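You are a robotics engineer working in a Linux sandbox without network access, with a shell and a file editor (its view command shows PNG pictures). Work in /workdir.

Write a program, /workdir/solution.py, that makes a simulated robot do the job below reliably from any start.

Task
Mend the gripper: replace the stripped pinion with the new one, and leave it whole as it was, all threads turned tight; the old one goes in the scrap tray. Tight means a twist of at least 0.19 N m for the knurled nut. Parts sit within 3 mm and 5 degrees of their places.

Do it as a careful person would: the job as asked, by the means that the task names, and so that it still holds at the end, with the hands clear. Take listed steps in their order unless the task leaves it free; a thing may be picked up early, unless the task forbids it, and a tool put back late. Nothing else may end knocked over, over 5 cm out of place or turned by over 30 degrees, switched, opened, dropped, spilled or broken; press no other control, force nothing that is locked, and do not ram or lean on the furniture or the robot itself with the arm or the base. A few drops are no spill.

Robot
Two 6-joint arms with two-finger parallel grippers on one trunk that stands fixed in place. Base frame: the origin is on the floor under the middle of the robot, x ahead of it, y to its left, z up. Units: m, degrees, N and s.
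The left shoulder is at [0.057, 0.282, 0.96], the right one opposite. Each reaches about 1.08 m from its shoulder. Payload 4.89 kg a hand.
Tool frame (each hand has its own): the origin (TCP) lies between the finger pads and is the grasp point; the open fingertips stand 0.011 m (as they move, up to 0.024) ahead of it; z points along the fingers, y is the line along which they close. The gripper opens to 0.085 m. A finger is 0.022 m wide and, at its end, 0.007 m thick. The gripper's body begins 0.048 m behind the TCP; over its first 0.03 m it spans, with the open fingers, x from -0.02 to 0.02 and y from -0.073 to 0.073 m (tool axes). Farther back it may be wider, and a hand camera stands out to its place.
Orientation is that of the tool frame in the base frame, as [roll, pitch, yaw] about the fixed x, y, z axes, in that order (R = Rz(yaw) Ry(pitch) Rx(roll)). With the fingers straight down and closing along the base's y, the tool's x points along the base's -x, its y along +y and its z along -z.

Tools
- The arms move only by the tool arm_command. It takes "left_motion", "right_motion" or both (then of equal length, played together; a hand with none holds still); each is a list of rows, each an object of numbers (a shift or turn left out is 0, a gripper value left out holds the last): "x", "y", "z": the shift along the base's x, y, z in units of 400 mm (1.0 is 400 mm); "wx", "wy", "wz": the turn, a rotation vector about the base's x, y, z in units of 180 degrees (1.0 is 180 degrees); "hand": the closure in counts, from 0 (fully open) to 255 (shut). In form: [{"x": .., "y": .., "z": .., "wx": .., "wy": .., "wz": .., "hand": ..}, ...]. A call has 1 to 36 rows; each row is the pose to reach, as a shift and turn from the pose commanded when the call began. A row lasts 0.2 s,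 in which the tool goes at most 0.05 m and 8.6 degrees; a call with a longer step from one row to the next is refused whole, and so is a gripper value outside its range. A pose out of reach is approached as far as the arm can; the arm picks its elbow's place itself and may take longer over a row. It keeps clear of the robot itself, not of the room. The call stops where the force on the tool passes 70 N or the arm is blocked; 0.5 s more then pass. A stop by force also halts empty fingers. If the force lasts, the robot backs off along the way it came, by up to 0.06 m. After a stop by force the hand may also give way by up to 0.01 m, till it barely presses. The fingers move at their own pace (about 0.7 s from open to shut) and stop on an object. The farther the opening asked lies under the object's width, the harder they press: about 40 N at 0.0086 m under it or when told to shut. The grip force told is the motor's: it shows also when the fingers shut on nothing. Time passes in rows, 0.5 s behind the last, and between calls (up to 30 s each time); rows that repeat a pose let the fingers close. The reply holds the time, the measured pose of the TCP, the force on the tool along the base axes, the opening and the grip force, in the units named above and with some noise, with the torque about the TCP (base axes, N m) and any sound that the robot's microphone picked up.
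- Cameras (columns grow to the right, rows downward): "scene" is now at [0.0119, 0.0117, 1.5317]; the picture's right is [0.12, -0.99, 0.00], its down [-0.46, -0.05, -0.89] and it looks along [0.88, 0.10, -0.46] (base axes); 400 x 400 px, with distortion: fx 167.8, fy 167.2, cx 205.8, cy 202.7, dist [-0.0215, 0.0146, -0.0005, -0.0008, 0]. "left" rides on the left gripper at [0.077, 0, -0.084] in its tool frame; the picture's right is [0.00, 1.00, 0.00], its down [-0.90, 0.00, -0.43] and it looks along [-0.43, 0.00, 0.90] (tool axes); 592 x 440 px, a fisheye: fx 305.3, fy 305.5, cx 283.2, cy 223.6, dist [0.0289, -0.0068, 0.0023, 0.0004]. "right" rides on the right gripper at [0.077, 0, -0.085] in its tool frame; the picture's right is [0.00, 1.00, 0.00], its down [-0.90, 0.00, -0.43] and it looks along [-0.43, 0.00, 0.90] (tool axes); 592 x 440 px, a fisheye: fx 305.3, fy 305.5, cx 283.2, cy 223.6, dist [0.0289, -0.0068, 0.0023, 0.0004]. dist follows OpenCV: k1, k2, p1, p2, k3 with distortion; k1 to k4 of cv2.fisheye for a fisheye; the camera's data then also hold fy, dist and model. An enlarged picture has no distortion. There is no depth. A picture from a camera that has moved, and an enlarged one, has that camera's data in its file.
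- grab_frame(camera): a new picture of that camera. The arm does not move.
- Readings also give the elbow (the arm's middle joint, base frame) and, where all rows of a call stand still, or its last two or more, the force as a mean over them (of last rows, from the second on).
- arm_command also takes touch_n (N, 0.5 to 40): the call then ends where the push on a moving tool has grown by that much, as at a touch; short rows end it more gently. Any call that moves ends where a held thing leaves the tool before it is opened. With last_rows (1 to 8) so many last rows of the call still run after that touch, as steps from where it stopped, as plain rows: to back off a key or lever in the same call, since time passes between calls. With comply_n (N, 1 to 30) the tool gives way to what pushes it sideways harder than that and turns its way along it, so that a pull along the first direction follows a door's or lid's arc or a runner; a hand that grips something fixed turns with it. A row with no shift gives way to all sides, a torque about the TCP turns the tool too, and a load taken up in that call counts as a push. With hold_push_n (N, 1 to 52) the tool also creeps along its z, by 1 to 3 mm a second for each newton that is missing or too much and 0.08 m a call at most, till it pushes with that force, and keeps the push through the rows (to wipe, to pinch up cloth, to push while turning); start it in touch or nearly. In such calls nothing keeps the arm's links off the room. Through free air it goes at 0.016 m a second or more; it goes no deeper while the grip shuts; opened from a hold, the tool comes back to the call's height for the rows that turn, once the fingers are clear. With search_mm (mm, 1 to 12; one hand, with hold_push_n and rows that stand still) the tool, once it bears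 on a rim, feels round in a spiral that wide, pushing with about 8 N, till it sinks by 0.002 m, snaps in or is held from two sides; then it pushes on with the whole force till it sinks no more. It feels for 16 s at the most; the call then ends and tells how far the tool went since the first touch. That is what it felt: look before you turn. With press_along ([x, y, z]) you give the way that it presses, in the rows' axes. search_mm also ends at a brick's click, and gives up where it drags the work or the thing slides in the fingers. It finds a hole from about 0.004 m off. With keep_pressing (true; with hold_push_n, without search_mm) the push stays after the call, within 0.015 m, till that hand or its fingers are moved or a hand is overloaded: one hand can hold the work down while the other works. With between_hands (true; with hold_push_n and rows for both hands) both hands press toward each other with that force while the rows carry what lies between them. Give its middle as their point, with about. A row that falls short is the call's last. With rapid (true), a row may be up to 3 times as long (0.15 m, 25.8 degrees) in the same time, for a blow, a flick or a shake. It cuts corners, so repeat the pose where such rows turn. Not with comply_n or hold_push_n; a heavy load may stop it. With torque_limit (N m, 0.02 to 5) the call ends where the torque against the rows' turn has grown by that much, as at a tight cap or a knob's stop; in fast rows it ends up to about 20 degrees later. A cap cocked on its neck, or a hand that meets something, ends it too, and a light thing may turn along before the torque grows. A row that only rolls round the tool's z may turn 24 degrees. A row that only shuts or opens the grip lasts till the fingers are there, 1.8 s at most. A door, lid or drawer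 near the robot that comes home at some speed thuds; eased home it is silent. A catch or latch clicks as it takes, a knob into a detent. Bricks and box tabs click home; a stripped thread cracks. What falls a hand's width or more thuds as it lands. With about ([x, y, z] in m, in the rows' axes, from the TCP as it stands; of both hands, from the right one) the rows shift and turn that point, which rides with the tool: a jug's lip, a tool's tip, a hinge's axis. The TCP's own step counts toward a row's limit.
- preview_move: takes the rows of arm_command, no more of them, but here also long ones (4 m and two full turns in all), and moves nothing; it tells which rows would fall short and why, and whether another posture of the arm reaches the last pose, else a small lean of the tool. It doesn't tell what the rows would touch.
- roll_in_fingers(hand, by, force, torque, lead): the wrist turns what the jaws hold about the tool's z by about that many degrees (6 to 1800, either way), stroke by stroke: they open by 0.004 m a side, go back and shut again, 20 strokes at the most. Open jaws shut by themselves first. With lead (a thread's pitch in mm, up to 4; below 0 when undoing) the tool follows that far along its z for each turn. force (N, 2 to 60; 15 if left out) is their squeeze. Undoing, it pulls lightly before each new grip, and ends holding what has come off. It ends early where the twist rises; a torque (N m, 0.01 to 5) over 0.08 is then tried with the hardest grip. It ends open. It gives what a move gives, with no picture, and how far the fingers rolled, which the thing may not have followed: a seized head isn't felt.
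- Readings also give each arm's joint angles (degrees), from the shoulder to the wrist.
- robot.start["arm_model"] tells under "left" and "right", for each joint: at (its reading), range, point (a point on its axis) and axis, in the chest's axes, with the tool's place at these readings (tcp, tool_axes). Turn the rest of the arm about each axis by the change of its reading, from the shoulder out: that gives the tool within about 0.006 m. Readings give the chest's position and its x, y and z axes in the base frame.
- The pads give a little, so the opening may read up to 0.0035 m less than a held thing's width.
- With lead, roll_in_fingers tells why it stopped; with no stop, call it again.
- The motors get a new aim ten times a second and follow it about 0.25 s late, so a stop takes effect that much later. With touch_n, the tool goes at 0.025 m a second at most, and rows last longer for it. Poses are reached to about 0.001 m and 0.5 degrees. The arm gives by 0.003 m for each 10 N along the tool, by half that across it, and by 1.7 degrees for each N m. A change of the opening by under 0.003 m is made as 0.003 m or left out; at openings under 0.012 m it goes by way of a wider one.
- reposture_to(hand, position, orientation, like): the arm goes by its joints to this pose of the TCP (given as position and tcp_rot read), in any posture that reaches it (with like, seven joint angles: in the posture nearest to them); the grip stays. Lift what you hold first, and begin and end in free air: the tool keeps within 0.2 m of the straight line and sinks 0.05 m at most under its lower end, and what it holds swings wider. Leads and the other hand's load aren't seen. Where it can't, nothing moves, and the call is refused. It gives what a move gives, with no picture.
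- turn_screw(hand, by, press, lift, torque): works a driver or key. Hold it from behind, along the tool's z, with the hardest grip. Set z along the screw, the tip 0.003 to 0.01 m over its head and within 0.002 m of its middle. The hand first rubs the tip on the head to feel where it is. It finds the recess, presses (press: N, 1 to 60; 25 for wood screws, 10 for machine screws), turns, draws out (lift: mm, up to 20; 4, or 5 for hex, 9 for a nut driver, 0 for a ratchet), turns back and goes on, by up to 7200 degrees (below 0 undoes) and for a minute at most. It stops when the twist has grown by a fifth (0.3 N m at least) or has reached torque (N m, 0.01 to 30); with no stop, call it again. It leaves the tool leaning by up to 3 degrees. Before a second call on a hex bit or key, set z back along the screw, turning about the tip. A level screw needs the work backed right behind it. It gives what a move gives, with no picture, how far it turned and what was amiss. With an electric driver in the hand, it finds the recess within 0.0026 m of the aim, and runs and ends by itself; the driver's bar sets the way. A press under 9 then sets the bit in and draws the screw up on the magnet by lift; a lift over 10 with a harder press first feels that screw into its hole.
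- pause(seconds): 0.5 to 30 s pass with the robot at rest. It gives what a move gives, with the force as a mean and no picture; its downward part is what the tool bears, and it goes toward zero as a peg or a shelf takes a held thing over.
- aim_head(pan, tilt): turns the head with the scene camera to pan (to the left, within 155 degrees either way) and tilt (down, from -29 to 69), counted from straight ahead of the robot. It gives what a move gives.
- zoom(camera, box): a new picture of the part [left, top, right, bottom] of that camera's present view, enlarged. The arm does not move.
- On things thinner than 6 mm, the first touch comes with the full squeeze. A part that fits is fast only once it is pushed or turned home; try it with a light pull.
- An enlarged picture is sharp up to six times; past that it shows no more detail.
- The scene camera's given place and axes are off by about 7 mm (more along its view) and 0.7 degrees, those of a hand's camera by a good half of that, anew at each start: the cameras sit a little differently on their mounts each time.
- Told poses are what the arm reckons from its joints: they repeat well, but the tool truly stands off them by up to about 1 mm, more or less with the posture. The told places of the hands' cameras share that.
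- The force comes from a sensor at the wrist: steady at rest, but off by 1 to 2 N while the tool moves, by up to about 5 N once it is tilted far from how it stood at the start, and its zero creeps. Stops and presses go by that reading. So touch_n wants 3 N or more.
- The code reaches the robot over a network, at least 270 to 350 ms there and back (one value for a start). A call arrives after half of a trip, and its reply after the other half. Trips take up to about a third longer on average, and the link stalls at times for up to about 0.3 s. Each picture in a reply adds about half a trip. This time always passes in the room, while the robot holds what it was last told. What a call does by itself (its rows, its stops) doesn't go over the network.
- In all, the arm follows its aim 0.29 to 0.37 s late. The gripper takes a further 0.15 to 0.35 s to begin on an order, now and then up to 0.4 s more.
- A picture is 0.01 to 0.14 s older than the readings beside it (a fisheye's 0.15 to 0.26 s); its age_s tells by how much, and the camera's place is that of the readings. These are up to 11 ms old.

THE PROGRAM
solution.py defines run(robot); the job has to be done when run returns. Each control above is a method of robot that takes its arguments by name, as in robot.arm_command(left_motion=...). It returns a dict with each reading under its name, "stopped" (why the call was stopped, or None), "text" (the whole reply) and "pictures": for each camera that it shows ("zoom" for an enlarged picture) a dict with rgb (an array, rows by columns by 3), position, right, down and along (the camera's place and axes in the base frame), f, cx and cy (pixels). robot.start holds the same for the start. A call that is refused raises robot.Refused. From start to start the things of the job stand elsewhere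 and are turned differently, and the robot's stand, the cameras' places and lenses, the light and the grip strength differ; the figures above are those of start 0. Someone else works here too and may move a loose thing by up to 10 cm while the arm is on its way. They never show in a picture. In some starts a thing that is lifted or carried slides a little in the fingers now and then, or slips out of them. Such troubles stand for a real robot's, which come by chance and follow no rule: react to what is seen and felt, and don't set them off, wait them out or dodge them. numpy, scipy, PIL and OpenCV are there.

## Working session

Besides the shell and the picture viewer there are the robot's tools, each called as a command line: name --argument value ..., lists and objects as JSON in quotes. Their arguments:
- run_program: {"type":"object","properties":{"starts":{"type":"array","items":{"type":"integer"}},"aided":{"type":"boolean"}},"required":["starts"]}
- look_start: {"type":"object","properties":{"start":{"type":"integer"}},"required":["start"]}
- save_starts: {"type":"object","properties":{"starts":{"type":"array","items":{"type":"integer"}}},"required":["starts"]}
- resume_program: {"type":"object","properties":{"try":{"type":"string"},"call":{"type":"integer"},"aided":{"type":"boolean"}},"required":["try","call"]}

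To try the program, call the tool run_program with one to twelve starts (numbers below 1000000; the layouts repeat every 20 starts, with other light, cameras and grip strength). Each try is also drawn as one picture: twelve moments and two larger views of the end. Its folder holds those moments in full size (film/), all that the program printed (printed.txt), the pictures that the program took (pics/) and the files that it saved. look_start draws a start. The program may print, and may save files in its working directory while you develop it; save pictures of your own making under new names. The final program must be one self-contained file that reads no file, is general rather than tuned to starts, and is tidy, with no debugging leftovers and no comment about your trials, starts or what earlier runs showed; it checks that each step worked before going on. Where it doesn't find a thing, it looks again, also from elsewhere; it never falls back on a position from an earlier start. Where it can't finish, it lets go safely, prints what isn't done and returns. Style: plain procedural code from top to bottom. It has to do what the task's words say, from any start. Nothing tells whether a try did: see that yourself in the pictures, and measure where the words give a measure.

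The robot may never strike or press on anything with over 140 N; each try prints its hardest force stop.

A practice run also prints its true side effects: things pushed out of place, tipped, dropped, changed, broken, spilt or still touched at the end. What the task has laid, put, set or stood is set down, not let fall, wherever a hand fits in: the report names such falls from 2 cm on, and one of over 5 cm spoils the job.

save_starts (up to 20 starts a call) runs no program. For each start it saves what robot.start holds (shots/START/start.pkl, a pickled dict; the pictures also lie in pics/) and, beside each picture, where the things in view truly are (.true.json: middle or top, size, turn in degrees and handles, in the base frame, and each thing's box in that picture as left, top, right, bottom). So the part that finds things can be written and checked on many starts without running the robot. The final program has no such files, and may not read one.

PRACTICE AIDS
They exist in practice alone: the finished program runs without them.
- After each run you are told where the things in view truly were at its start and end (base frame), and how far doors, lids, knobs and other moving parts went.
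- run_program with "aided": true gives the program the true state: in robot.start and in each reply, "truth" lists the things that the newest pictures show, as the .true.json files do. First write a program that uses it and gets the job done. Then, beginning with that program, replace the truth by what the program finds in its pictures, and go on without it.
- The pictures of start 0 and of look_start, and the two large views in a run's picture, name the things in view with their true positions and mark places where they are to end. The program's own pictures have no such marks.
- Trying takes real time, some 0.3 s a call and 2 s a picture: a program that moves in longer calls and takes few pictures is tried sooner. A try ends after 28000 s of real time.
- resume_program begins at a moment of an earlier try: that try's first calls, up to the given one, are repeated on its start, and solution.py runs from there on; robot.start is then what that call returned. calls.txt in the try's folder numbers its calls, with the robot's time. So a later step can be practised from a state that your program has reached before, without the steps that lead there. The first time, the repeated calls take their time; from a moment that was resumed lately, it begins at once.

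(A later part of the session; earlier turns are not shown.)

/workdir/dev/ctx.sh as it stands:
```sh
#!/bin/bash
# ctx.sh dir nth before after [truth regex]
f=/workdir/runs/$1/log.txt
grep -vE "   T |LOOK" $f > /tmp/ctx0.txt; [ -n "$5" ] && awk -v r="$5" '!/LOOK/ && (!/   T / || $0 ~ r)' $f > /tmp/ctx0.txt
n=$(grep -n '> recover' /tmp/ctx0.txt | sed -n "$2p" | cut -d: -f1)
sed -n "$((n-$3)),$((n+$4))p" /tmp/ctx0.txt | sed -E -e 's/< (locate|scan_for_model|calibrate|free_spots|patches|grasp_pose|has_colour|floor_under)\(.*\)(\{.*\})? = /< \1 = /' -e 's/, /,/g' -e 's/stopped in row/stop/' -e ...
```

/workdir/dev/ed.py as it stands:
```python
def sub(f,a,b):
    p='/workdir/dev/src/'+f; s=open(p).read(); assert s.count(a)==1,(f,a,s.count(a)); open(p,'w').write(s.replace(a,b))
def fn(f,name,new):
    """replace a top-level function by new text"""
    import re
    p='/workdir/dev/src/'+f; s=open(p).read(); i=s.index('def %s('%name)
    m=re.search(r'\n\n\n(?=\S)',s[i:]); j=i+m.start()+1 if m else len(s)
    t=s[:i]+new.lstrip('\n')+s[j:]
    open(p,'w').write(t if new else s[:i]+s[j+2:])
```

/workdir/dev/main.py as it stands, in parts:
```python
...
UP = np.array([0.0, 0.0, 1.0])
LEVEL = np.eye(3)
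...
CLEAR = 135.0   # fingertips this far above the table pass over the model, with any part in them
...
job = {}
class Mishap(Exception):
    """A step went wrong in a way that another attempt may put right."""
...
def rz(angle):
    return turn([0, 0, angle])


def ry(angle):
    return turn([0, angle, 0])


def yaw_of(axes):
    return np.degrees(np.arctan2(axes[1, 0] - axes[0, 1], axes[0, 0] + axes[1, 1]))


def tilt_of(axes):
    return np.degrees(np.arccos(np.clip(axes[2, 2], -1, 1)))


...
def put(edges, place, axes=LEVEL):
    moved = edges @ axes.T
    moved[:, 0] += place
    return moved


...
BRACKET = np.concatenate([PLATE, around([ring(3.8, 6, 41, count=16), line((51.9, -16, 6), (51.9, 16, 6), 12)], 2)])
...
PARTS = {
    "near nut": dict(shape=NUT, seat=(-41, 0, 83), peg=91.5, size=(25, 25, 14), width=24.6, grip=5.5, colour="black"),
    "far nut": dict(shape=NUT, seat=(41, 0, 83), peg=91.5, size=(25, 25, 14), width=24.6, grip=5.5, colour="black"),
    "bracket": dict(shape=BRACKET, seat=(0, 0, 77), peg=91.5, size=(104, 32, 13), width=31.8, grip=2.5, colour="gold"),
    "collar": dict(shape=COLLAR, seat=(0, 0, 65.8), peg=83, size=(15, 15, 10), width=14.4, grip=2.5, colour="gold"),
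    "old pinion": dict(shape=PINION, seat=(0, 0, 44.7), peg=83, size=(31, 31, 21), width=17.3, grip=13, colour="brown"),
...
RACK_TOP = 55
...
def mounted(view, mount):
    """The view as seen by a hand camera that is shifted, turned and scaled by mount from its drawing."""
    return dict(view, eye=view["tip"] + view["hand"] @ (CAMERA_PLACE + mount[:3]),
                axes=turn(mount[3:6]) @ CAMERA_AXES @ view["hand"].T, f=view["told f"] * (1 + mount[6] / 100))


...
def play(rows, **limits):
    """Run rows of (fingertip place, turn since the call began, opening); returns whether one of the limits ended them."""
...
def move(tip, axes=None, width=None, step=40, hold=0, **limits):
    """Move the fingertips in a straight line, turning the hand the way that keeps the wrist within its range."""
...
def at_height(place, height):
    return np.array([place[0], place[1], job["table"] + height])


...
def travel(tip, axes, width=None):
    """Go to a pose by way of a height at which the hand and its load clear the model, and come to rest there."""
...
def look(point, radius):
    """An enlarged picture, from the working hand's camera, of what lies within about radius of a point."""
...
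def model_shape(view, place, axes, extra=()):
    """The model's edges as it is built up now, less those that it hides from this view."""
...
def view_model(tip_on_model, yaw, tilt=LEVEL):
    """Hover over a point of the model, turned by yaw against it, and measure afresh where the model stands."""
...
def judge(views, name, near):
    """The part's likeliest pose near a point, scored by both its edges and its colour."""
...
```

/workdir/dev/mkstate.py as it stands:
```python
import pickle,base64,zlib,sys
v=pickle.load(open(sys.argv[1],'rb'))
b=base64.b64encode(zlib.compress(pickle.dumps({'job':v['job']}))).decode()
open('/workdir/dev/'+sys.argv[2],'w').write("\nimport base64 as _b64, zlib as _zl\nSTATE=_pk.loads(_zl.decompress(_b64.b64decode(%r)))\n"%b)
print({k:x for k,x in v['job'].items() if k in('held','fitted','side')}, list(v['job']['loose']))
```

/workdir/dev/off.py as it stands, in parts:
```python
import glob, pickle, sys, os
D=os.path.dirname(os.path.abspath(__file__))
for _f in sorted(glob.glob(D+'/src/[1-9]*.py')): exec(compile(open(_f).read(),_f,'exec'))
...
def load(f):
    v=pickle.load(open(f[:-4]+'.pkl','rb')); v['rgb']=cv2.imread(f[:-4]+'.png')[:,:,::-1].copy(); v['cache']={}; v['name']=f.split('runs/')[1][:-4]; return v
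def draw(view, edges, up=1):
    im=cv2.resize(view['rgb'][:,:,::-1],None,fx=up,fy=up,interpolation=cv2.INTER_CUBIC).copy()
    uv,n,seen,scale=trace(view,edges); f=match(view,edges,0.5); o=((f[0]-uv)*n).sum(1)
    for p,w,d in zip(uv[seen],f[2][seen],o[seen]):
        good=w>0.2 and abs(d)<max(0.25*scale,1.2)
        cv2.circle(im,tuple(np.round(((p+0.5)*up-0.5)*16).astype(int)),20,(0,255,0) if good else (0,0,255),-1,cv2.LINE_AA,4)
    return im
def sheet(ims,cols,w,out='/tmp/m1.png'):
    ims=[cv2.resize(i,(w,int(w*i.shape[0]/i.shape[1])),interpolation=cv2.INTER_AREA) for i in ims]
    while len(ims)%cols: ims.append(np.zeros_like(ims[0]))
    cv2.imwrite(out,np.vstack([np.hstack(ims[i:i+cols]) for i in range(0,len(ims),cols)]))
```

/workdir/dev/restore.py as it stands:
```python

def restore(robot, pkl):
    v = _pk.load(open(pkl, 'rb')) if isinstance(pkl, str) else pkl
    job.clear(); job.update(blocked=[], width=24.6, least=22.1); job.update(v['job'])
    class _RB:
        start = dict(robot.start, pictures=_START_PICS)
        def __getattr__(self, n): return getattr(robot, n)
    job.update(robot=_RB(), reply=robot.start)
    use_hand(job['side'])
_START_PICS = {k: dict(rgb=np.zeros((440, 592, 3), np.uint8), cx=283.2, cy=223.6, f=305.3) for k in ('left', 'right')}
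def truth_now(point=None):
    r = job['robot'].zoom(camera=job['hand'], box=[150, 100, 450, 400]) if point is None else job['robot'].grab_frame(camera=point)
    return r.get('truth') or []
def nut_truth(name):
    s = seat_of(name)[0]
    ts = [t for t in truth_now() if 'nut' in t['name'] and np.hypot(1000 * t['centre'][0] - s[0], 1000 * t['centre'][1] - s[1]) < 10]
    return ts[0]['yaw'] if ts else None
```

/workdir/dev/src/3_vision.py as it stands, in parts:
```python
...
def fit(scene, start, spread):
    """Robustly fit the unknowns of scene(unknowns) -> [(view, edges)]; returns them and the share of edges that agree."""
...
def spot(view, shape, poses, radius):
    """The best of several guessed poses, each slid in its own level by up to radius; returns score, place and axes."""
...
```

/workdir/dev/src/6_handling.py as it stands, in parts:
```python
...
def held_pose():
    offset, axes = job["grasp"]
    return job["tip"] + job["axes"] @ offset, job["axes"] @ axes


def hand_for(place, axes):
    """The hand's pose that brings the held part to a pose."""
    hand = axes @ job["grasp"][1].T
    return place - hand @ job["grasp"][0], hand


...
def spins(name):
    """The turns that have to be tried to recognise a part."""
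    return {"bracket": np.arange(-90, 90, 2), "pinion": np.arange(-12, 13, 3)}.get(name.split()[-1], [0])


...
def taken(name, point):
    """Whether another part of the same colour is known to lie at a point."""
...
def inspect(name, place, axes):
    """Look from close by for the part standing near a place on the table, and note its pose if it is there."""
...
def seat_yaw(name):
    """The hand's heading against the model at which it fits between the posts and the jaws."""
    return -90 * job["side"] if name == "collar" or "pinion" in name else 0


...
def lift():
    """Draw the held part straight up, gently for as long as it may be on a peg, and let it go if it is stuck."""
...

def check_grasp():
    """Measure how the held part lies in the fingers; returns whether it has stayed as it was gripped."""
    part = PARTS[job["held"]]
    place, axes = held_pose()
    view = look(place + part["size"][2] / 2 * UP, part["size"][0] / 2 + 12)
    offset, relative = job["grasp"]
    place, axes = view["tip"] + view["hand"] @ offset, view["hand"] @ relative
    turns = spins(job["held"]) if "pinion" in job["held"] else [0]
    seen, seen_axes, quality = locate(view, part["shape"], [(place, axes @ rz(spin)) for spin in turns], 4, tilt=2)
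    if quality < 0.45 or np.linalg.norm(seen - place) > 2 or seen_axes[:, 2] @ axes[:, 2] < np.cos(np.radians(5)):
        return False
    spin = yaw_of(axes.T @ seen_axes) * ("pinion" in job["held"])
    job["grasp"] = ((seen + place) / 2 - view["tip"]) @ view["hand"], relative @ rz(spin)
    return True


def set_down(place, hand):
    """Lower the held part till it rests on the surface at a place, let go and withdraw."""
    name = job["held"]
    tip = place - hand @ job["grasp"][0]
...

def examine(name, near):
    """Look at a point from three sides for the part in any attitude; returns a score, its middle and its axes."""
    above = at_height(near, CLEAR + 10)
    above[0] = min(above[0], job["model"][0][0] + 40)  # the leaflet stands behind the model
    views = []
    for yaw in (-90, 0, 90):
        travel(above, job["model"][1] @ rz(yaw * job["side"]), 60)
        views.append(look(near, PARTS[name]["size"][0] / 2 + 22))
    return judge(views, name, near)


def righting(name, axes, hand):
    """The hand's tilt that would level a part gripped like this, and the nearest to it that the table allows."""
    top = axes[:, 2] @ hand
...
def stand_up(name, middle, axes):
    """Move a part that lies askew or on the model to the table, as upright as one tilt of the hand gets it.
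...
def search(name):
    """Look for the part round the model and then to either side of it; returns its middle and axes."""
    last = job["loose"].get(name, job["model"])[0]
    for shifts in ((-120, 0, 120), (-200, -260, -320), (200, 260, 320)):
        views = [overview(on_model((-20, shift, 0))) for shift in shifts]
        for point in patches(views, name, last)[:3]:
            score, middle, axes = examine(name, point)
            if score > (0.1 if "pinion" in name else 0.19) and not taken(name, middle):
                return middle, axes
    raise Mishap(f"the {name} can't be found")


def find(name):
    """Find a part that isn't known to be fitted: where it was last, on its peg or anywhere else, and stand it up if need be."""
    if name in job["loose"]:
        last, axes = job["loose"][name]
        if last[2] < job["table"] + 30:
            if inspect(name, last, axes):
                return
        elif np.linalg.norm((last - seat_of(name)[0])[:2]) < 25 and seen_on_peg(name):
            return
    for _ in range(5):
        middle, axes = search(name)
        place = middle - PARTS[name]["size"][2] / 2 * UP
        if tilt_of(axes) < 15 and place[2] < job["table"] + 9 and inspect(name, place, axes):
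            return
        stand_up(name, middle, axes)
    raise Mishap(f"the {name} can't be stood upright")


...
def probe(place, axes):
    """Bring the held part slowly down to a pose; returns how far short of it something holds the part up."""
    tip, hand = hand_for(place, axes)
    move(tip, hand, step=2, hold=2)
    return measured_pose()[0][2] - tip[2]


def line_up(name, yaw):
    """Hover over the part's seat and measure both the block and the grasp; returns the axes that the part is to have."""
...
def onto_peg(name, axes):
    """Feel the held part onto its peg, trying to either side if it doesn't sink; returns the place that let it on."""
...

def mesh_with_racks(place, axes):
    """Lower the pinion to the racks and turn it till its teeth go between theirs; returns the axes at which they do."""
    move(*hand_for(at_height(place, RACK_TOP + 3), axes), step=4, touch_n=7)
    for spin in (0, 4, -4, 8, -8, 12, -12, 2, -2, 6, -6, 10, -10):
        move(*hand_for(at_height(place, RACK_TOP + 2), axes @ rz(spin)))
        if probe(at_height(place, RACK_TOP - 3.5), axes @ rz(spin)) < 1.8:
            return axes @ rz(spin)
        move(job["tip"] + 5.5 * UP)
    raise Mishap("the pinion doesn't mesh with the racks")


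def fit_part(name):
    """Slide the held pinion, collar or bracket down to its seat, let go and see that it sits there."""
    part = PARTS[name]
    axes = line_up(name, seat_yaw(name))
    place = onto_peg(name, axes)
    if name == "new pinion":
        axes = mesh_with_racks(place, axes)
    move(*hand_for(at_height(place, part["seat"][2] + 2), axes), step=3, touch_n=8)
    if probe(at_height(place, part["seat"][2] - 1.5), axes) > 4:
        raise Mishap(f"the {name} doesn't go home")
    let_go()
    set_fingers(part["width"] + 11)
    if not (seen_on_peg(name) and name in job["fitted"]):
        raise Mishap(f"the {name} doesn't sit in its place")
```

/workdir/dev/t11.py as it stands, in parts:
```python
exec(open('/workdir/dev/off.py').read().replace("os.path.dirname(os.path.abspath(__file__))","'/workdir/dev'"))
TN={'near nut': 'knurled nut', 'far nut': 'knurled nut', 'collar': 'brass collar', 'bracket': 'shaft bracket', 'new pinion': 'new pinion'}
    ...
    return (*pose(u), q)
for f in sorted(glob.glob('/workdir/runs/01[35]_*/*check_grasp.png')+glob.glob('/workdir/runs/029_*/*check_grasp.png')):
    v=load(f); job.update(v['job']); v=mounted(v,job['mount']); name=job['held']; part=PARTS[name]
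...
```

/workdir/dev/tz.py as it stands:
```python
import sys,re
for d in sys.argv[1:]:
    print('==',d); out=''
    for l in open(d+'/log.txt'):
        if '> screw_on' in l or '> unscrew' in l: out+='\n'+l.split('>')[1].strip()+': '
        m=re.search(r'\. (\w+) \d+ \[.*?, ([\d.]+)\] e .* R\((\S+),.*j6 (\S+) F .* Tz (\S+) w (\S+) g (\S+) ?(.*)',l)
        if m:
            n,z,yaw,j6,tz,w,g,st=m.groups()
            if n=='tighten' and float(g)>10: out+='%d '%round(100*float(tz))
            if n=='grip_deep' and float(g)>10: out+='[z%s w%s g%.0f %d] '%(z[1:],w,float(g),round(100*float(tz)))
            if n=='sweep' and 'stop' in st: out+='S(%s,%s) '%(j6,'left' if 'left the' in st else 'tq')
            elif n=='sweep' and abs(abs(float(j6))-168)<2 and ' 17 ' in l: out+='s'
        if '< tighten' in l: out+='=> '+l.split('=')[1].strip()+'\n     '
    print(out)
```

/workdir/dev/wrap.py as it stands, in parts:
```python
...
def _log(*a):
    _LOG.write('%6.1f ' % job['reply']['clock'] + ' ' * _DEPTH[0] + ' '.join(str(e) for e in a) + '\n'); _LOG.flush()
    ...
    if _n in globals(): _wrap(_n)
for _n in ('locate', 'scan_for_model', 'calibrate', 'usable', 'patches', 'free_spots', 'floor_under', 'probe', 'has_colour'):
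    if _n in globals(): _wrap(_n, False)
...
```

```bash
cd /workdir/dev; cp -r src src_v2; python3 - <<'E'
from ed import *
fn('3_vision.py','locate','''
def locate(view, shape, poses, radius, sink=0.0001, tilt=0.0001):
    """Spot a shape and fit its pose, with some freedom along its z and round its y; returns place, axes and quality."""
    _, place, axes = spot(view, shape, poses, radius)

    def pose(x):
        return place + axes @ x[:3], axes @ ry(x[3]) @ rz(x[4])

    unknowns, quality = fit(lambda x: [(view, put(shape, *pose(x)))], np.zeros(5), [1, 1, sink, tilt, 1])
    return (*pose(unknowns), quality)
''')
fn('6_handling.py','check_grasp','''
def check_grasp():
    """Measure how the held part lies in the fingers; returns whether that is near enough to how it was gripped."""
    name, part = job["held"], PARTS[job["held"]]
    view = look(held_pose()[0] + part["size"][2] / 2 * UP, part["size"][0] / 2 + 12)
    offset, relative = job["grasp"]
    place, axes = view["tip"] + view["hand"] @ offset, view["hand"] @ relative
    if name == "bracket":  # it alone is long enough to show how far it has slid down
        poses = [(place - sunk * UP, axes) for sunk in range(7)]
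        seen, seen_axes, quality = locate(view, BRACKET, poses, 2, sink=1, tilt=2)
    else:
        poses = [(place, axes @ rz(spin)) for spin in spins(name)]
        seen, seen_axes, quality = locate(view, part["shape"], poses, 4, tilt=2)
    if quality < 0.5 or np.linalg.norm((seen - place)[:2]) > 2 or tilt_of(axes.T @ seen_axes) > 5:
        return False
    spin = yaw_of(axes.T @ seen_axes) * ("pinion" in name)
    job["grasp"] = offset + (seen - place) * [0.5, 0.5, 1] @ view["hand"], relative @ rz(spin)
    return True
''')
fn('6_handling.py','mesh_with_racks','''
def mesh_with_racks(place, axes):
    """Press the pinion lightly on the racks and rock it till its teeth drop between theirs; returns its place then."""
    move(*hand_for(at_height(place, RACK_TOP + 2), axes), step=4, touch_n=7)
    for swing, aside in [(0, 0), *product((5, 14), (0, 0.4, -0.4))]:
        goal = at_height(place + aside * job["model"][1][:, 1], RACK_TOP - 3.5)
        if swing:
            turns = swing * np.sin(np.linspace(0, 2 * np.pi, 31))
            play([(hand_for(goal, axes @ rz(spin))[0], spin * UP, None) for spin in turns])
        if probe(goal, axes) < 1.8:
            return goal
    raise Mishap("the pinion doesn't mesh with the racks")
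''')
sub('6_handling.py','        axes = mesh_with_racks(place, axes)','        place = mesh_with_racks(place, axes)')
E
python3 mkstate.py ../runs/029_start42/v028_check_grasp.pkl state42.py
cat > x5.py <<'E'

def run(robot):
    restore(robot, STATE)
    name='new pinion'
    try:
        for err, dy in TRIALS:
            axes = line_up(name, seat_yaw(name))
            place = onto_peg(name, axes)
            _log('TRY', err, dy)
            try:
                mesh_with_racks(place + [0, dy, 0], axes @ rz(err)); _log('MESHED')
            except Mishap as e: _log('FAILED')
            look(job['tip'], 60)
            lift()
    except Exception:
        _log(_tb.format_exc()); print(_tb.format_exc()[-900:])
TRIALS=[(0,0),(3,0),(-3,0),(0,0.5),(0,-0.5),(10,0),(0,0)]
E
./build.sh dev restore.py state42.py x5.py
```

```text
{'held': 'new pinion', 'fitted': set(), 'side': 1} ['near nut', 'far nut', 'bracket', 'collar', 'old pinion']
1316 main.py
```

resume_program --try "029_start42" --call 181 --aided true

```text
start 42: the program ran to its end; ended at 663 s after 108 calls; force stops 0; side effects: grip pinion is still touched; picture: runs/030_start42/film.png
truly, at the start (base frame, m): rack jaw middle [0.734, 0.06, 0.817], turned -90.0 degrees; rack jaw middle [0.72, 0.04, 0.817], turned 90.0 degrees; new pinion middle [0.726, -0.148, 0.754], turned -91.0 degrees; shaft bracket middle [0.727, 0.05, 0.823], turned -90.0 degrees; knurled nut middle [0.686, 0.05, 0.83], turned -90.0 degrees; knurled nut middle [0.768, 0.05, 0.83], turned -90.0 degrees; stripped pinion middle [0.727, 0.049, 0.795], turned 0.0 degrees; grip scrap top [0.727, 0.24, 0.744], turned -90.0 degrees; planet gear middle [0.677, -0.267, 0.755], turned -90.0 degrees; spares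 tray middle [0.726, -0.148, 0.749], turned -91.0 degrees; planet gear middle [0.757, -0.267, 0.755], turned -90.0 degrees; ring gear board middle [0.757, -0.365, 0.744], turned -90.0 degrees; planet gear middle [0.837, -0.267, 0.755], turned -90.0 degrees; hand knob middle [0.67, -0.465, 0.758], turned 0.0 degrees; ring gear middle [0.785, -0.412, 0.755], turned -90.0 degrees; gripper body middle [0.727, 0.05, 0.785], turned -90.0 degrees
truly, at the end (base frame, m): rack jaw middle [0.735, 0.054, 0.817], turned -90.0 degrees; rack jaw middle [0.719, 0.053, 0.817], turned 90.0 degrees; new pinion middle [0.727, 0.052, 0.873], turned -154.0 degrees; brass collar middle [0.633, 0.112, 0.745], turned 0.0 degrees; shaft bracket middle [0.633, -0.051, 0.746], turned -90.0 degrees; knurled nut middle [0.63, 0.006, 0.747], turned 166.0 degrees; knurled nut middle [0.627, 0.063, 0.747], turned 130.0 degrees; stripped pinion middle [0.717, 0.232, 0.754], turned 75.0 degrees; grip scrap top [0.727, 0.24, 0.744], turned -90.0 degrees; gripper body middle [0.727, 0.05, 0.785], turned -90.0 degrees; leaflet middle [0.939, 0.079, 0.873], turned -78.0 degrees; scrap tray middle [0.727, 0.24, 0.749], turned -90.0 degrees; spares tray middle [0.726, -0.148, 0.749], turned -91.0 degrees; planet gear middle [0.757, -0.267, 0.755], turned -90.0 degrees; planet gear middle [0.677, -0.267, 0.755], turned -90.0 degrees; range sensor middle [0.742, 0.38, 0.763], turned -90.0 degrees
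```

```bash
cd /workdir; grep -E "TRY|MESHED|FAILED|< probe|T rack|T new" runs/030_start42/log.txt | sed -E 's/ +/ /g; s/< probe.*= /p /' | awk '/T rack|T new/{if(!(skip)){printf "%s %s%s%s y%s | ", $3,$5,$6,$7,$9}; next} /TRY/{printf "\n%s\n  ", $0; next} {printf "%s %s  ", $2,$3}' | cut -c1-420
```

```text
rack [734,61,817] y-90.0 | rack [720,40,817] y90.0 | new [727,50,873] y180.0 | rack [734,61,817] y-90.0 | rack [720,40,817] y90.0 | new [727,50,873] y180.0 | p -0.5  
 443.8 TRY 0 0
  p -0.3  MESHED   rack [734,61,817] y-90.0 | rack [720,40,817] y90.0 | new [727,50,802] y-180.0 | rack [734,61,817] y-90.0 | rack [720,40,817] y90.0 | new [727,50,872] y180.0 | rack [734,61,817] y-90.0 | rack [720,40,817] y90.0 | new [727,50,872] y180.0 | p -0.399  
 461.2 TRY 3 0
  p 3.3  p -0.299  MESHED   rack [734,61,817] y-90.0 | rack [720,39,817] y90.0 | new [727,50,802] y-177.0 | rack [734,61,817] y-90.0 | rack [720,39,817] y90.0 | new [727,50,873] y-168.0 | rack [734,61,817] y-90.0 | rack [720,39,817] y90.0 | new [727,50,873] y-168.0 | p -0.599  
 487.4 TRY -3 0
  p 2.5  p -0.599  MESHED   rack [735,60,817] y-90.0 | rack [719,41,817] y90.0 | new [727,50,802] y177.0 | rack [735,60,817] y-90.0 | rack [719,41,817] y90.0 | new [727,50,873] y-167.0 | rack [735,60,817] y-90.0 | rack [719,41,817] y90.0 | new [727,50,873] y-167.0 | p -0.398  
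 513.7 TRY 0 0.5
  p 2.7  p 2.2  p 2.2  p 2.2  p -0.298  MESHED   rack [735,62,817] y-90.0 | rack [719,45,817] y90.0 | new [727,50,803] y-147.0 | rack [735,62,817] y-90.0 | rack [719,45,817] y90.0 | new [726,50,874] y-160.0 | rack [735,62,817] y-90.0 | rack [719,45,817] y90.0 | new [726,50,874] y-160.0 | p 0.504  
 566.3 TRY 0 -0.5
  p 2.1  p -0.296  MESHED   rack [735,60,817] y-90.0 | rack [719,47,817] y90.0 | new [727,50,803] y-155.0 | rack [735,60,817] y-90.0 | rack [719,47,817] y90.0 | new [727,50,873] y-159.0 | rack [735,60,817] y-90.0 | rack [719,47,817] y90.0 | new [727,50,873] y-159.0 | p 0.706  
 592.5 TRY 10 0
  p 2.21  p 2.11  p 2.11  p 2.11  p -0.695  MESHED   rack [735,57,817] y-90.0 | rack [719,51,817] y90.0 | new [727,50,803] y-144.0 | rack [735,57,817] y-90.0 | rack [719,51,817] y90.0 | new [727,50,873] y-159.0 | rack [735,57,817] y-90.0 | rack [719,51,817] y90.0 | new [727,50,873] y-159.0 | p 0.706  
 645.1 TRY 0 0
  p 2.01  p -0.194  MESHED   rack [735,54,817] y-90.0 | rack [719,53,817] y90.0 | new [727,51,803] y-154.0 | 
```

```bash
cd /workdir/dev; python3 - <<'E'
from ed import *
fn('6_handling.py','mesh_with_racks','''
def mesh_with_racks(place, axes):
    """Try the pinion on the racks, a little turned or shifted, till its teeth go between theirs; returns that pose."""
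    move(*hand_for(at_height(place, RACK_TOP + 3), axes), step=4, touch_n=7)
    for aside, spin in [*product((0, 0.4, -0.4), (0, 2, -2, 4, -4)), *product([0], (6, -6, 8, -8, 10, -10, 12, -12, 0))]:
        goal, turned = at_height(place + aside * job["model"][1][:, 1], RACK_TOP - 3.5), axes @ rz(spin)
        move(*hand_for(at_height(job["tip"] - turned @ job["grasp"][1].T @ -job["grasp"][0], RACK_TOP + 2), turned))
        if probe(goal, turned) < 1.8:
            return goal, turned
''')
fn('6_handling.py','mesh_with_racks','''
def mesh_with_racks(place, axes):
    """Try the pinion on the racks, a little turned or shifted, till its teeth go between theirs; returns that pose.

    If the racks stand so that it can't take both, it is rocked on them, which draws them into step.
    """
    move(*hand_for(at_height(place, RACK_TOP + 3), axes), step=4, touch_n=7)
    tries = [*product((0, 0.4, -0.4), (0, 2, -2, 4, -4)), *product([0], (6, -6, 8, -8, 10, -10, 12, -12))]
    for aside, spin in tries:
        goal, turned = at_height(place + aside * job["model"][1][:, 1], RACK_TOP - 3.5), axes @ rz(spin)
        move(*hand_for(goal + 5.5 * UP, turned))
        if probe(goal, turned) < 1.8:
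            return goal, turned
        move(job["tip"] + 5.5 * UP)
    move(*hand_for(goal + 5.5 * UP, axes))
    for swing in (5, 10, 15, 15):
        probe(goal, axes)
        turns = swing * np.sin(np.linspace(0, 2 * np.pi, 31))
        play([(hand_for(goal, axes @ rz(spin))[0], spin * UP, None) for spin in turns])
        if probe(goal, axes) < 1.8:
            return goal, axes
    raise Mishap("the pinion doesn't mesh with the racks")
''')
sub('6_handling.py','        place = mesh_with_racks(place, axes)','        place, axes = mesh_with_racks(place, axes)')
fn('6_handling.py','examine','''
def examine(name, near):
    """Look at a point from three sides for the part in any attitude; returns its middle and axes if it is there."""
    above = at_height(near, CLEAR + 10)
    above[0] = min(above[0], job["model"][0][0] + 40)  # the leaflet stands behind the model
    views = []
    for yaw in (-90, 0, 90):
        travel(above, job["model"][1] @ rz(yaw * job["side"]), 60)
        views.append(look(near, PARTS[name]["size"][0] / 2 + 22))
    score, middle, axes = judge(views, name, near)
    if score > (0.1 if "pinion" in name else 0.19) and not taken(name, middle):
        return middle, axes
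''')
sub('6_handling.py','''            score, middle, axes = examine(name, point)
            if score > (0.1 if "pinion" in name else 0.19) and not taken(name, middle):
                return middle, axes
''','''            pose = examine(name, point)
            if pose:
                return pose
''')
sub('6_handling.py','''        middle, axes = search(name)
        place = middle - PARTS[name]["size"][2] / 2 * UP
        if tilt_of(axes) < 15 and place[2] < job["table"] + 9 and inspect(name, place, axes):
            return
        stand_up(name, middle, axes)
''','''        middle, axes = pose = search(name)
        place = middle - PARTS[name]["size"][2] / 2 * UP
        if tilt_of(axes) < 15 and place[2] < job["table"] + 9:
            if inspect(name, place, axes):
                return
            pose = examine(name, middle)
        if pose:
            stand_up(name, *pose)
''')
E
sed -i "s/'probe', 'has_colour')/'probe', 'has_colour', 'judge')/" wrap.py
cd /workdir; W=135 dev/ctx.sh 029_start40 2 6 95 'nut|body' | grep -vE " \. (travel|rise)|usable|floor_under" | awk '/ T /{k=$3 $4 $5; if(k in s)next; s[k]=1} {print}'
```

```text
 580.2 > straddle(far nut,(([783.32,60.77,747.25],R(-26.4,6.0)),([783.32,60.77,747.25],R(-56.4,6.0)),([783.32,60.77,747.25],R(3.6,6.0))
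 582.4 . straddle 2 [783.3,60.7,769.5] e [-0.0,-0.1,0.3] R(-26.4,5.9) j6 -10 F [-1.0,0.1,0.2] Tz -0.01 w 35.2 g 0.1 
 584.5 . straddle 6 [783.1,60.8,747.6] e [-0.2,-0.0,0.4] R(-26.4,5.9) j6 -10 F [-1.4,0.4,0.1] Tz -0.01 w 35.2 g 0.0 
 586.2 . squeeze 2 [783.1,60.8,747.7] e [-0.2,-0.0,0.5] R(-26.4,5.9) j6 -10 F [-1.22,0.11,0.26] Tz -0.01 w 24.8 g 26.1 
 588.0 ! pick_up the far nut slipped out of the fingers
 588.0 > recover()
 589.4 . recover 1 [783.0,60.6,875.1] e [0.2,-0.0,-0.3] R(-26.4,5.8) j6 -10 F [-0.69,-0.03,-0.17] Tz -0.02 w 30.8 g 0.0 
 589.4 > find(far nut)
 589.4 > search(far nut)
 591.5 T knurled nut [778,6,747] yaw 150.0 tilt 0
 591.5 T knurled nut [788,68,750] yaw 152.0 tilt 45
 591.5 T gripper body [877,50,785] yaw -90.0 tilt 0
 595.9 < patches = ([789.46,69.34,747.6],[820.27,12.67,837.6],[829.84,86.48,817.6],[866.34,15.69,827.6],..18)
 595.9 > examine(far nut,[789.46,69.34,747.6])
 608.2 < examine = (0.347,[787.36,67.74,751.8],R(62.2,45.1))
 608.2 < search = ([787.36,67.74,751.8],R(62.2,45.1))
 608.2 > stand_up(far nut,[787.36,67.74,751.8],R(62.2,45.1))
 608.2 > straddle(far nut,(([787.78,68.42,748.1],R(58.7,30.0)),([790.03,72.12,748.72],R(58.7,30.0))),25){'slack': '6.25'}
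 619.2 . straddle 11 [787.8,68.7,770.2] e [0.0,0.2,0.1] R(58.6,30.1) j6 84 F [0.5,-0.6,0.7] Tz 0.07 w 36.0 g 0.1 
 621.3 . straddle 6 [787.6,68.6,748.2] e [-0.2,0.1,0.1] R(58.6,30.1) j6 84 F [-0.2,-1.1,0.5] Tz 0.07 w 36.0 g 0.1 
 623.1 . squeeze 2 [787.6,68.6,748.2] e [-0.2,0.1,0.1] R(58.6,30.1) j6 84 F [-0.05,-1.1,0.51] Tz 0.05 w 24.8 g 44.0 
 626.8 > park(far nut)
 629.4 T knurled nut [818,54,918] yaw 93.0 tilt 73
 629.4 < free_spots = arr(4183,3)
 629.4 > set_down([783.29,61.47,740.6],R(-1.2,30.0))
 637.5 . set_down 13 [784.1,61.2,754.5] e [0.0,-0.2,-0.8] R(-1.5,30.0) j6 16 F [-0.9,-0.5,0.6] Tz 0.03 w 24.0 g 41.1 
 639.9 . set_down 7 [783.9,61.4,747.4] e [-0.2,-0.0,1.1] R(-1.5,30.0) j6 16 F [-0.9,0.0,1.6] Tz -0.02 w 24.0 g 41.4 stop 7 : the force 
 641.3 . set_down 1 [783.9,61.3,747.4] e [0.0,-0.1,0.0] R(-1.5,30.0) j6 16 F [-0.62,-0.22,0.99] Tz -0.03 w 36.0 g 0.0 
 642.8 . set_down 3 [771.3,61.4,769.2] e [-0.1,-0.3,0.2] R(-1.5,30.1) j6 16 F [-0.1,-0.5,0.4] Tz 0.01 w 36.0 g 0.1 
 642.8 > search(far nut)
 648.3 T knurled nut [774,62,747] yaw 106.0 tilt 0
 652.6 < patches = ([775.3,61.64,747.6],[820.22,10.67,837.6],[823.79,84.61,827.6],[859.79,83.85,817.6],..14)
 652.6 > examine(far nut,[775.3,61.64,747.6])
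 665.0 < examine = (0.374,[773.9,61.64,747.6],R(3.5,3.0))
 665.0 < search = ([773.9,61.64,747.6],R(3.5,3.0))
 665.0 > inspect(far nut,[773.9,61.64,740.6],R(3.5,3.0))
 670.5 . move 5 [775.0,61.5,885.6] e [-0.3,-0.1,-0.0] R(-26.9,0.1) j6 -10 F [-0.5,0.9,-0.2] Tz -0.02 w 59.2 g 0.1 
 677.0 . inspect 10 [774.3,61.8,787.8] e [0.4,0.1,0.6] R(-26.9,5.8) j6 -10 F [-0.7,0.6,0.5] Tz -0.01 w 35.2 g 0.1 
 677.0 < locate = ([774.41,62.25,740.6],R(3.5,0.0),0.829)
```

```bash
cd /workdir; awk '$1>677' runs/029_start40/log.txt | grep -E "T (rack|shaft|gripper)|< locate|> (screw_on|tighten|view_model)|< tighten|feel_nut_top =" | sed -E 's/< locate.*\) = /< locate /; s/ +/ /g' | awk '/ T /{k=$3 $4 $5 $6 $7 $9; if(k in s)next; s[k]=1} {print}' | cut -c1-120; python3 dev/tz.py runs/029_*
```

```text
 685.1 > screw_on(far nut)
 685.1 > view_model((41,0,83),-22.2,R(0.0,6.0))
 687.0 T rack jaw [884, 60, 817] yaw -90.0 tilt 1
 687.0 T rack jaw [870, 40, 817] yaw 91.0 tilt 1
 687.0 T shaft bracket [878, 50, 823] yaw 89.0 tilt 0
 687.0 T gripper body [877, 50, 785] yaw -90.0 tilt 0
 687.0 < locate ([877.17,50.67,740.6],R(-1.5,0.0),0.634)
 687.0 < locate(v065_check_grasp,arr(96, 3, 3),(([918.13,48.71,868.62],R(-23.7,0.9))),4){'tilt': '2'} = ([917.94,49.07,8
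 759.7 > tighten(far nut)
 788.6 < tighten = 0.04
 795.4 > tighten(far nut)
 823.7 < tighten = 0.29
 832.2 < feel_nut_top = -0.203
 840.2 T rack jaw [887, 62, 817] yaw -92.0 tilt 1
 840.2 T rack jaw [871, 41, 817] yaw 89.0 tilt 1
 840.2 T shaft bracket [879, 51, 823] yaw 87.0 tilt 0
 840.2 T gripper body [879, 51, 785] yaw -92.0 tilt 0
 840.2 < locate ([777.94,5.96,740.6],R(-1.2,0.0),0.843)
 848.3 > screw_on(near nut)
 848.3 > view_model((-41,0,83),-23.8,R(0.0,0.0))
 850.0 < locate ([878.47,49.99,740.6],R(-2.8,0.0),0.857)
 850.0 < locate(v068_check_grasp,arr(96, 3, 3),(([836.03,51.89,869.8],R(-25.4,0.5))),4){'tilt': '2'} = ([835.36,52.45,86
 924.9 > tighten(near nut)
 950.9 < tighten = 0.33
 959.5 < feel_nut_top = -7.2e-05
 967.1 T rack jaw [886, 62, 817] yaw -92.0 tilt 1
 967.1 T gripper body [878, 51, 785] yaw -92.0 tilt 0
 967.1 < locate ([868.0,231.33,744.6],R(-25.8,0.0),0.739)
 967.1 > view_model((0,0,0),0)
 971.7 < locate ([878.63,50.45,740.6],R(-2.7,0.0),0.776)
 971.7 < locate ([878.67,50.9,740.6],R(-3.3,0.0),0.635)
== runs/029_start104

unscrew(near nut): [z27.0 w24.4 g49 4] [z26.8 w24.9 g49 -1] sssssss
unscrew(far nut): [z27.0 w24.4 g49 -4] [z26.8 w24.9 g49 0] sssssss
screw_on(far nut): ssssssS(4,tq) [z26.7 w24.4 g49 4] 14 10 10 14 23 31 [z26.8 w24.9 g49 10] 25 40 26 26 11 26 [z26.8 w24.4 g49 8] 43 => 0.37
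     
screw_on(near nut): ssssssS(-24,tq) [z26.6 w24.9 g49 3] 11 16 11 24 30 16 [z26.9 w24.9 g49 2] 9 13 36 40 => 0.33
     
== runs/029_start40

unscrew(near nut): [z26.9 w24.5 g45 0] [z27.3 w24.8 g44 -1] sssssss
unscrew(far nut): [z29.2 w24.5 g45 -2] [z29.5 w24.8 g45 -1] sssssss
screw_on(far nut): ssssssS(30,left) [z28.4 w25.2 g46 1] -1 1 0 0 -1 2 [z28.4 w25.2 g45 0] -1 0 1 2 0 5 => 0.04
     S(166,tq) [z29.0 w25.2 g45 -2] 8 7 10 14 16 21 [z29.7 w24.8 g45 0] 27 19 28 31 => 0.29
     
screw_on(near nut): ssssssS(8,tq) [z27.0 w24.8 g45 -1] 8 8 17 4 15 26 [z27.3 w24.8 g45 0] 30 17 10 33 => 0.33
     
== runs/029_start42

unscrew(near nut): [z26.8 w24.4 g38 -3] [z26.6 w24.8 g38 0] sssssss
unscrew(far nut): [z26.4 w24.4 g38 -1] [z26.2 w24.8 g38 -2] sssssss
screw_on(far nut): sssssS(-95,tq) [z26.5 w24.4 g38 -1] 1 1 0 1 0 0 [z26.7 w23.9 g38 1] 3 2 2 2 3 3 => 0.03
     S(-61,tq) [z30.1 w24.4 g38 -1] 2 5 1 6 7 8 [z30.1 w24.4 g38 -1] 11 16 18 25 25 30 [z30.2 w24.8 g38 0] 31 21 21 14 25 36 => 0.3
     
screw_on(near nut): ssssssS(-18,tq) [z26.8 w24.8 g38 0] 18 19 15 10 24 29 [z26.9 w24.8 g38 7] 20 14 17 28 37 34 => 0.34
     
== runs/029_start45

unscrew(near nut): [z26.8 w24.5 g47 1] [z25.9 w24.8 g47 2] sssssss
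unscrew(far nut): [z27.0 w24.5 g47 2] [z27.2 w24.8 g48 0] sssssss
screw_on(far nut): ssssssS(-3,tq) [z26.9 w24.0 g47 1] 7 9 13 12 23 18 [z26.8 w24.8 g47 8] 21 28 48 39 => 0.39
     
screw_on(near nut): ssssssS(-27,tq) [z26.8 w24.5 g47 2] 14 7 14 27 21 33 [z26.9 w24.8 g47 8] 32 => 0.31
     
== runs/029_start46

unscrew(near nut): [z27.3 w24.5 g47 -1] [z27.0 w24.8 g47 0] sssssss
unscrew(far nut): [z26.9 w24.5 g47 -2] [z27.0 w24.8 g47 -1] sssssss
screw_on(far nut): ssssssS(-19,tq) [z27.5 w24.8 g47 -3] 8 11 15 11 7 17 [z26.8 w24.5 g47 2] 25 20 36 40 => 0.39
     
screw_on(near nut): ssssssS(-20,tq) [z27.2 w24.8 g47 -3] 7 7 1 11 14 18 [z26.7 w24.5 g47 1] 30 39 => 0.32
     
== runs/029_start52

unscrew(near nut): [z26.2 w24.5 g47 -4] [z25.9 w24.8 g47 -1] sssssss
unscrew(far nut): [z26.0 w24.5 g47 -5] [z25.5 w24.8 g47 0] sssssss
screw_on(far nut): ssssssS(-7,tq) [z26.1 w24.5 g47 0] 6 6 7 9 22 24 [z25.9 w24.5 g46 5] 29 34 => 0.3
     
screw_on(near nut): ssssssS(-14,tq) [z25.7 w24.5 g47 -6] 7 -2 8 8 14 19 [z25.9 w24.5 g46 5] 26 35 32 => 0.33
     
== runs/029_start53

unscrew(near nut): [z26.5 w24.5 g44 -2] [z26.8 w24.8 g44 0] sssssss
unscrew(far nut): [z27.3 w24.5 g44 -1] [z27.5 w24.8 g44 2] sssssss
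screw_on(far nut): ssssssS(-9,tq) [z27.5 w24.8 g43 -1] 6 11 12 15 20 14 [z27.0 w24.5 g43 9] 11 31 33 => 0.33
     
screw_on(near nut): ssssssS(-28,tq) [z26.3 w24.8 g44 -2] 8 8 15 19 23 25 [z26.7 w24.8 g44 6] 20 26 22 13 28 26 [z26.3 w24.8 g44 -5] 38 => 0.3
     
== runs/029_start54

unscrew(near nut): [z25.8 w24.4 g43 -2] [z25.9 w24.7 g43 0] sssssss
unscrew(far nut): [z27.9 w24.4 g43 -1] [z27.7 w24.7 g43 1] sssssss
screw_on(far nut): ssssssS(-19,tq) [z28.3 w25.2 g43 0] 6 10 12 15 13 14 [z28.8 w24.7 g43 3] 20 26 28 36 => 0.29
     
screw_on(near nut): ssssssS(-14,tq) [z26.3 w24.7 g42 1] 12 17 21 18 19 20 [z26.3 w24.4 g43 4] 29 31 34 => 0.31
     
== runs/029_start55

unscrew(near nut): [z27.1 w24.4 g41 1] [z27.2 w24.8 g41 2] sssssss
unscrew(far nut): [z27.8 w24.4 g41 -1] [z28.0 w24.8 g41 1] sssssss
screw_on(far nut): ssssssS(-16,tq) [z27.9 w24.8 g41 3] 15 17 17 19 35 23 [z27.6 w24.8 g41 0] 22 33 => 0.3
     
screw_on(near nut): ssssssS(-32,tq) [z27.4 w24.4 g41 7] 11 12 15 22 24 32 [z27.7 w24.8 g41 2] 33 33 => 0.29
     
== runs/029_start56

unscrew(near nut): [z26.6 w24.3 g41 1] [z26.3 w24.9 g40 0] sssssss
unscrew(far nut): [z26.6 w24.3 g41 -5] [z26.9 w24.9 g41 1] sssssss
screw_on(far nut): ssssssS(-0,tq) [z27.0 w24.9 g41 2] 11 15 21 20 14 27 [z27.1 w24.9 g41 11] 20 34 29 25 43 => 0.3
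     
screw_on(near nut): ssssssS(6,tq) [z26.6 w24.9 g41 3] 7 6 6 11 10 16 [z26.5 w24.9 g41 8] 17 15 15 17 21 30 [z26.4 w24.9 g41 13] 35 34 => 0.3
     
== runs/029_start57

unscrew(near nut): [z26.2 w24.4 g45 4] [z26.4 w24.8 g44 0] sssssss
unscrew(far nut): [z29.0 w24.4 g45 -2] [z28.8 w24.8 g45 -1] sssssss
screw_on(far nut): ssssssS(-14,tq) [z29.7 w25.2 g45 -2] 5 8 10 12 9 7 [z29.1 w24.4 g45 -2] 19 20 35 25 38 => 0.36
     
screw_on(near nut): ssssssS(-8,tq) [z26.5 w24.8 g45 -4] 1 10 7 9 16 16 [z26.8 w24.4 g45 5] 25 17 23 30 38 => 0.32
     
== runs/029_start59

unscrew(near nut): [z27.1 w24.4 g45 -2] [z27.1 w24.9 g45 0] sssssss
unscrew(far nut): [z27.2 w24.4 g45 -4] [z27.3 w24.9 g44 2] sssssss
screw_on(far nut): ssssssS(-10,tq) [z27.6 w24.9 g45 -1] 9 7 12 13 14 11 [z26.8 w24.4 g45 0] 17 29 33 34 => 0.33
     
screw_on(near nut): ssssssS(14,tq) [z27.1 w24.4 g45 2] 1 5 7 7 9 20 [z27.3 w24.4 g45 3] 16 30 29 41 32 => 0.31
     
```

```bash
cd /workdir; cat > dev/t12.py <<'E'
exec(open('/workdir/dev/off.py').read().replace("os.path.dirname(os.path.abspath(__file__))","'/workdir/dev'"))
import sys
for d in sorted(glob.glob('/workdir/runs/'+sys.argv[1])):
    out=[]
    for f in sorted(glob.glob(d+'/*view_model.png')):
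        v=load(f); job.update(v['job']); v=mounted(v,job['mount'])
        b=[t for t in v['truth'] if t['name']=='gripper body']
        if not b: continue
        place,axes=job['model']
        poses = [(place, axes @ rz(yaw)) for yaw in (-2, -1, 0, 1, 2)]
        sh=model_shape(v, place, axes)
        p,a,q=locate(v, sh, poses, 5)
        out.append('%s:%.1f/%.2f'%(os.path.basename(f)[1:4], yaw_of(a)-(b[0]['yaw']+90), q))
        if len(sys.argv)>2 and sys.argv[2] in f: sheet([draw(v,put(sh,p,a),2),draw(v,put(sh,place,LEVEL),2)],2,800)
    print(d.split('/')[-1],' '.join(out))
E
OMP_NUM_THREADS=1 python3 dev/t12.py '029_*' 'start40/v064'
```

```text
029_start104 008:-0.8/0.78 012:-0.8/0.88 014:-0.7/0.92 016:-0.7/0.82 018:-0.8/0.83 029:-0.7/0.84 031:-0.7/0.67 034:-0.7/0.71 036:-0.8/0.69 039:-0.6/0.94 041:-0.7/0.82 044:-0.9/0.73 047:-0.7/0.75 051:-0.6/0.84
029_start40 008:-1.1/0.74 010:-1.0/0.73 012:-1.2/0.92 014:-1.2/0.81 016:-1.1/0.80 035:-1.2/0.78 037:-1.1/0.78 040:-1.1/0.80 042:-1.2/0.80 045:-1.2/0.91 047:-1.2/0.88 064:-1.5/0.63 067:-0.8/0.86 071:-0.7/0.78
029_start42 008:-0.3/0.87 010:-0.3/0.86 012:-0.2/0.92 014:-0.3/0.86 016:-0.2/0.86 027:-0.2/0.87 031:-0.3/0.83 033:-0.2/0.79 036:-0.3/0.79 038:-0.3/0.82 041:-0.3/0.96 043:-0.3/0.92 046:-0.1/0.80 049:-0.0/0.87 053:-0.2/0.90
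029_start45 008:-0.3/0.91 010:-0.3/0.86 012:-0.3/0.92 014:-0.3/0.90 016:-0.2/0.87 027:-0.3/0.82 029:-0.4/0.84 039:-0.4/0.85 041:-0.4/0.85 044:-0.4/0.93 046:-0.3/0.90 049:-0.4/0.92 052:-0.3/0.88 056:-0.1/0.89
029_start46 008:-0.8/0.88 010:-0.7/0.86 012:-0.7/0.94 014:-0.9/0.89 016:-0.8/0.92 027:-0.7/0.90 029:-0.8/0.89 032:-0.8/0.91 034:-0.8/0.91 037:-0.8/0.95 039:-0.7/0.91 042:-0.8/0.87 045:-0.7/0.89 049:-0.6/0.88
029_start52 008:1.3/0.85 010:1.3/0.81 012:1.4/0.92 014:1.3/0.83 016:1.3/0.78 027:1.3/0.73 029:1.2/0.67 032:1.2/0.68 034:1.2/0.67 037:1.4/0.94 039:1.3/0.90 042:1.3/0.78 045:1.2/0.83 049:1.1/0.83
029_start53 008:0.7/0.80 010:0.7/0.85 012:0.6/0.89 014:0.6/0.81 016:0.7/0.82 034:0.6/0.81 036:0.6/0.79 039:0.6/0.80 041:0.6/0.81 044:0.7/0.92 046:0.5/0.89 049:0.5/0.79 052:0.8/0.87 056:0.6/0.88
029_start54 008:-0.9/0.85 010:-0.9/0.89 012:-1.0/0.89 014:-0.9/0.82 016:-0.8/0.77 027:-1.0/0.82 029:-0.9/0.78 032:-0.9/0.85 034:-0.9/0.79 037:-1.0/0.96 039:-1.0/0.93 042:-1.0/0.88 045:-0.8/0.89 049:-0.6/0.76
029_start55 008:-1.1/0.80 010:-1.2/0.84 012:-1.1/0.92 014:-1.0/0.86 016:-1.1/0.85 027:-1.0/0.83 029:-1.1/0.81 032:-1.0/0.83 034:-1.1/0.81 037:-1.0/0.96 039:-1.1/0.90 042:-1.3/0.82 045:-1.0/0.88 049:-1.3/0.87
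029_start56 008:-0.0/0.80 010:0.1/0.87 012:0.1/0.93 014:-0.0/0.81 016:0.0/0.89 027:0.1/0.80 029:-0.0/0.73 032:0.0/0.75 034:-0.0/0.79 037:-0.0/0.99 041:-0.0/0.99 045:-0.0/0.96 047:-0.0/0.93 058:-0.1/0.84 061:-0.1/0.87 065:0.1/0.89
029_start57 008:-0.6/0.76 010:-0.7/0.90 012:-0.8/0.92 014:-0.7/0.81 016:-0.8/0.82 027:-0.8/0.74 029:-0.7/0.73 032:-0.7/0.69 034:-0.7/0.71 037:-0.7/0.96 039:-0.7/0.92 042:-0.8/0.88 045:-0.4/0.89 049:-0.5/0.87
029_start59 008:0.3/0.85 010:0.2/0.80 012:0.3/0.89 014:0.3/0.90 016:0.3/0.85 027:0.3/0.89 029:0.3/0.77 032:0.2/0.79 034:0.3/0.80 037:0.4/0.92 039:0.3/0.90 042:0.2/0.84 045:0.5/0.89 049:0.3/0.85
```

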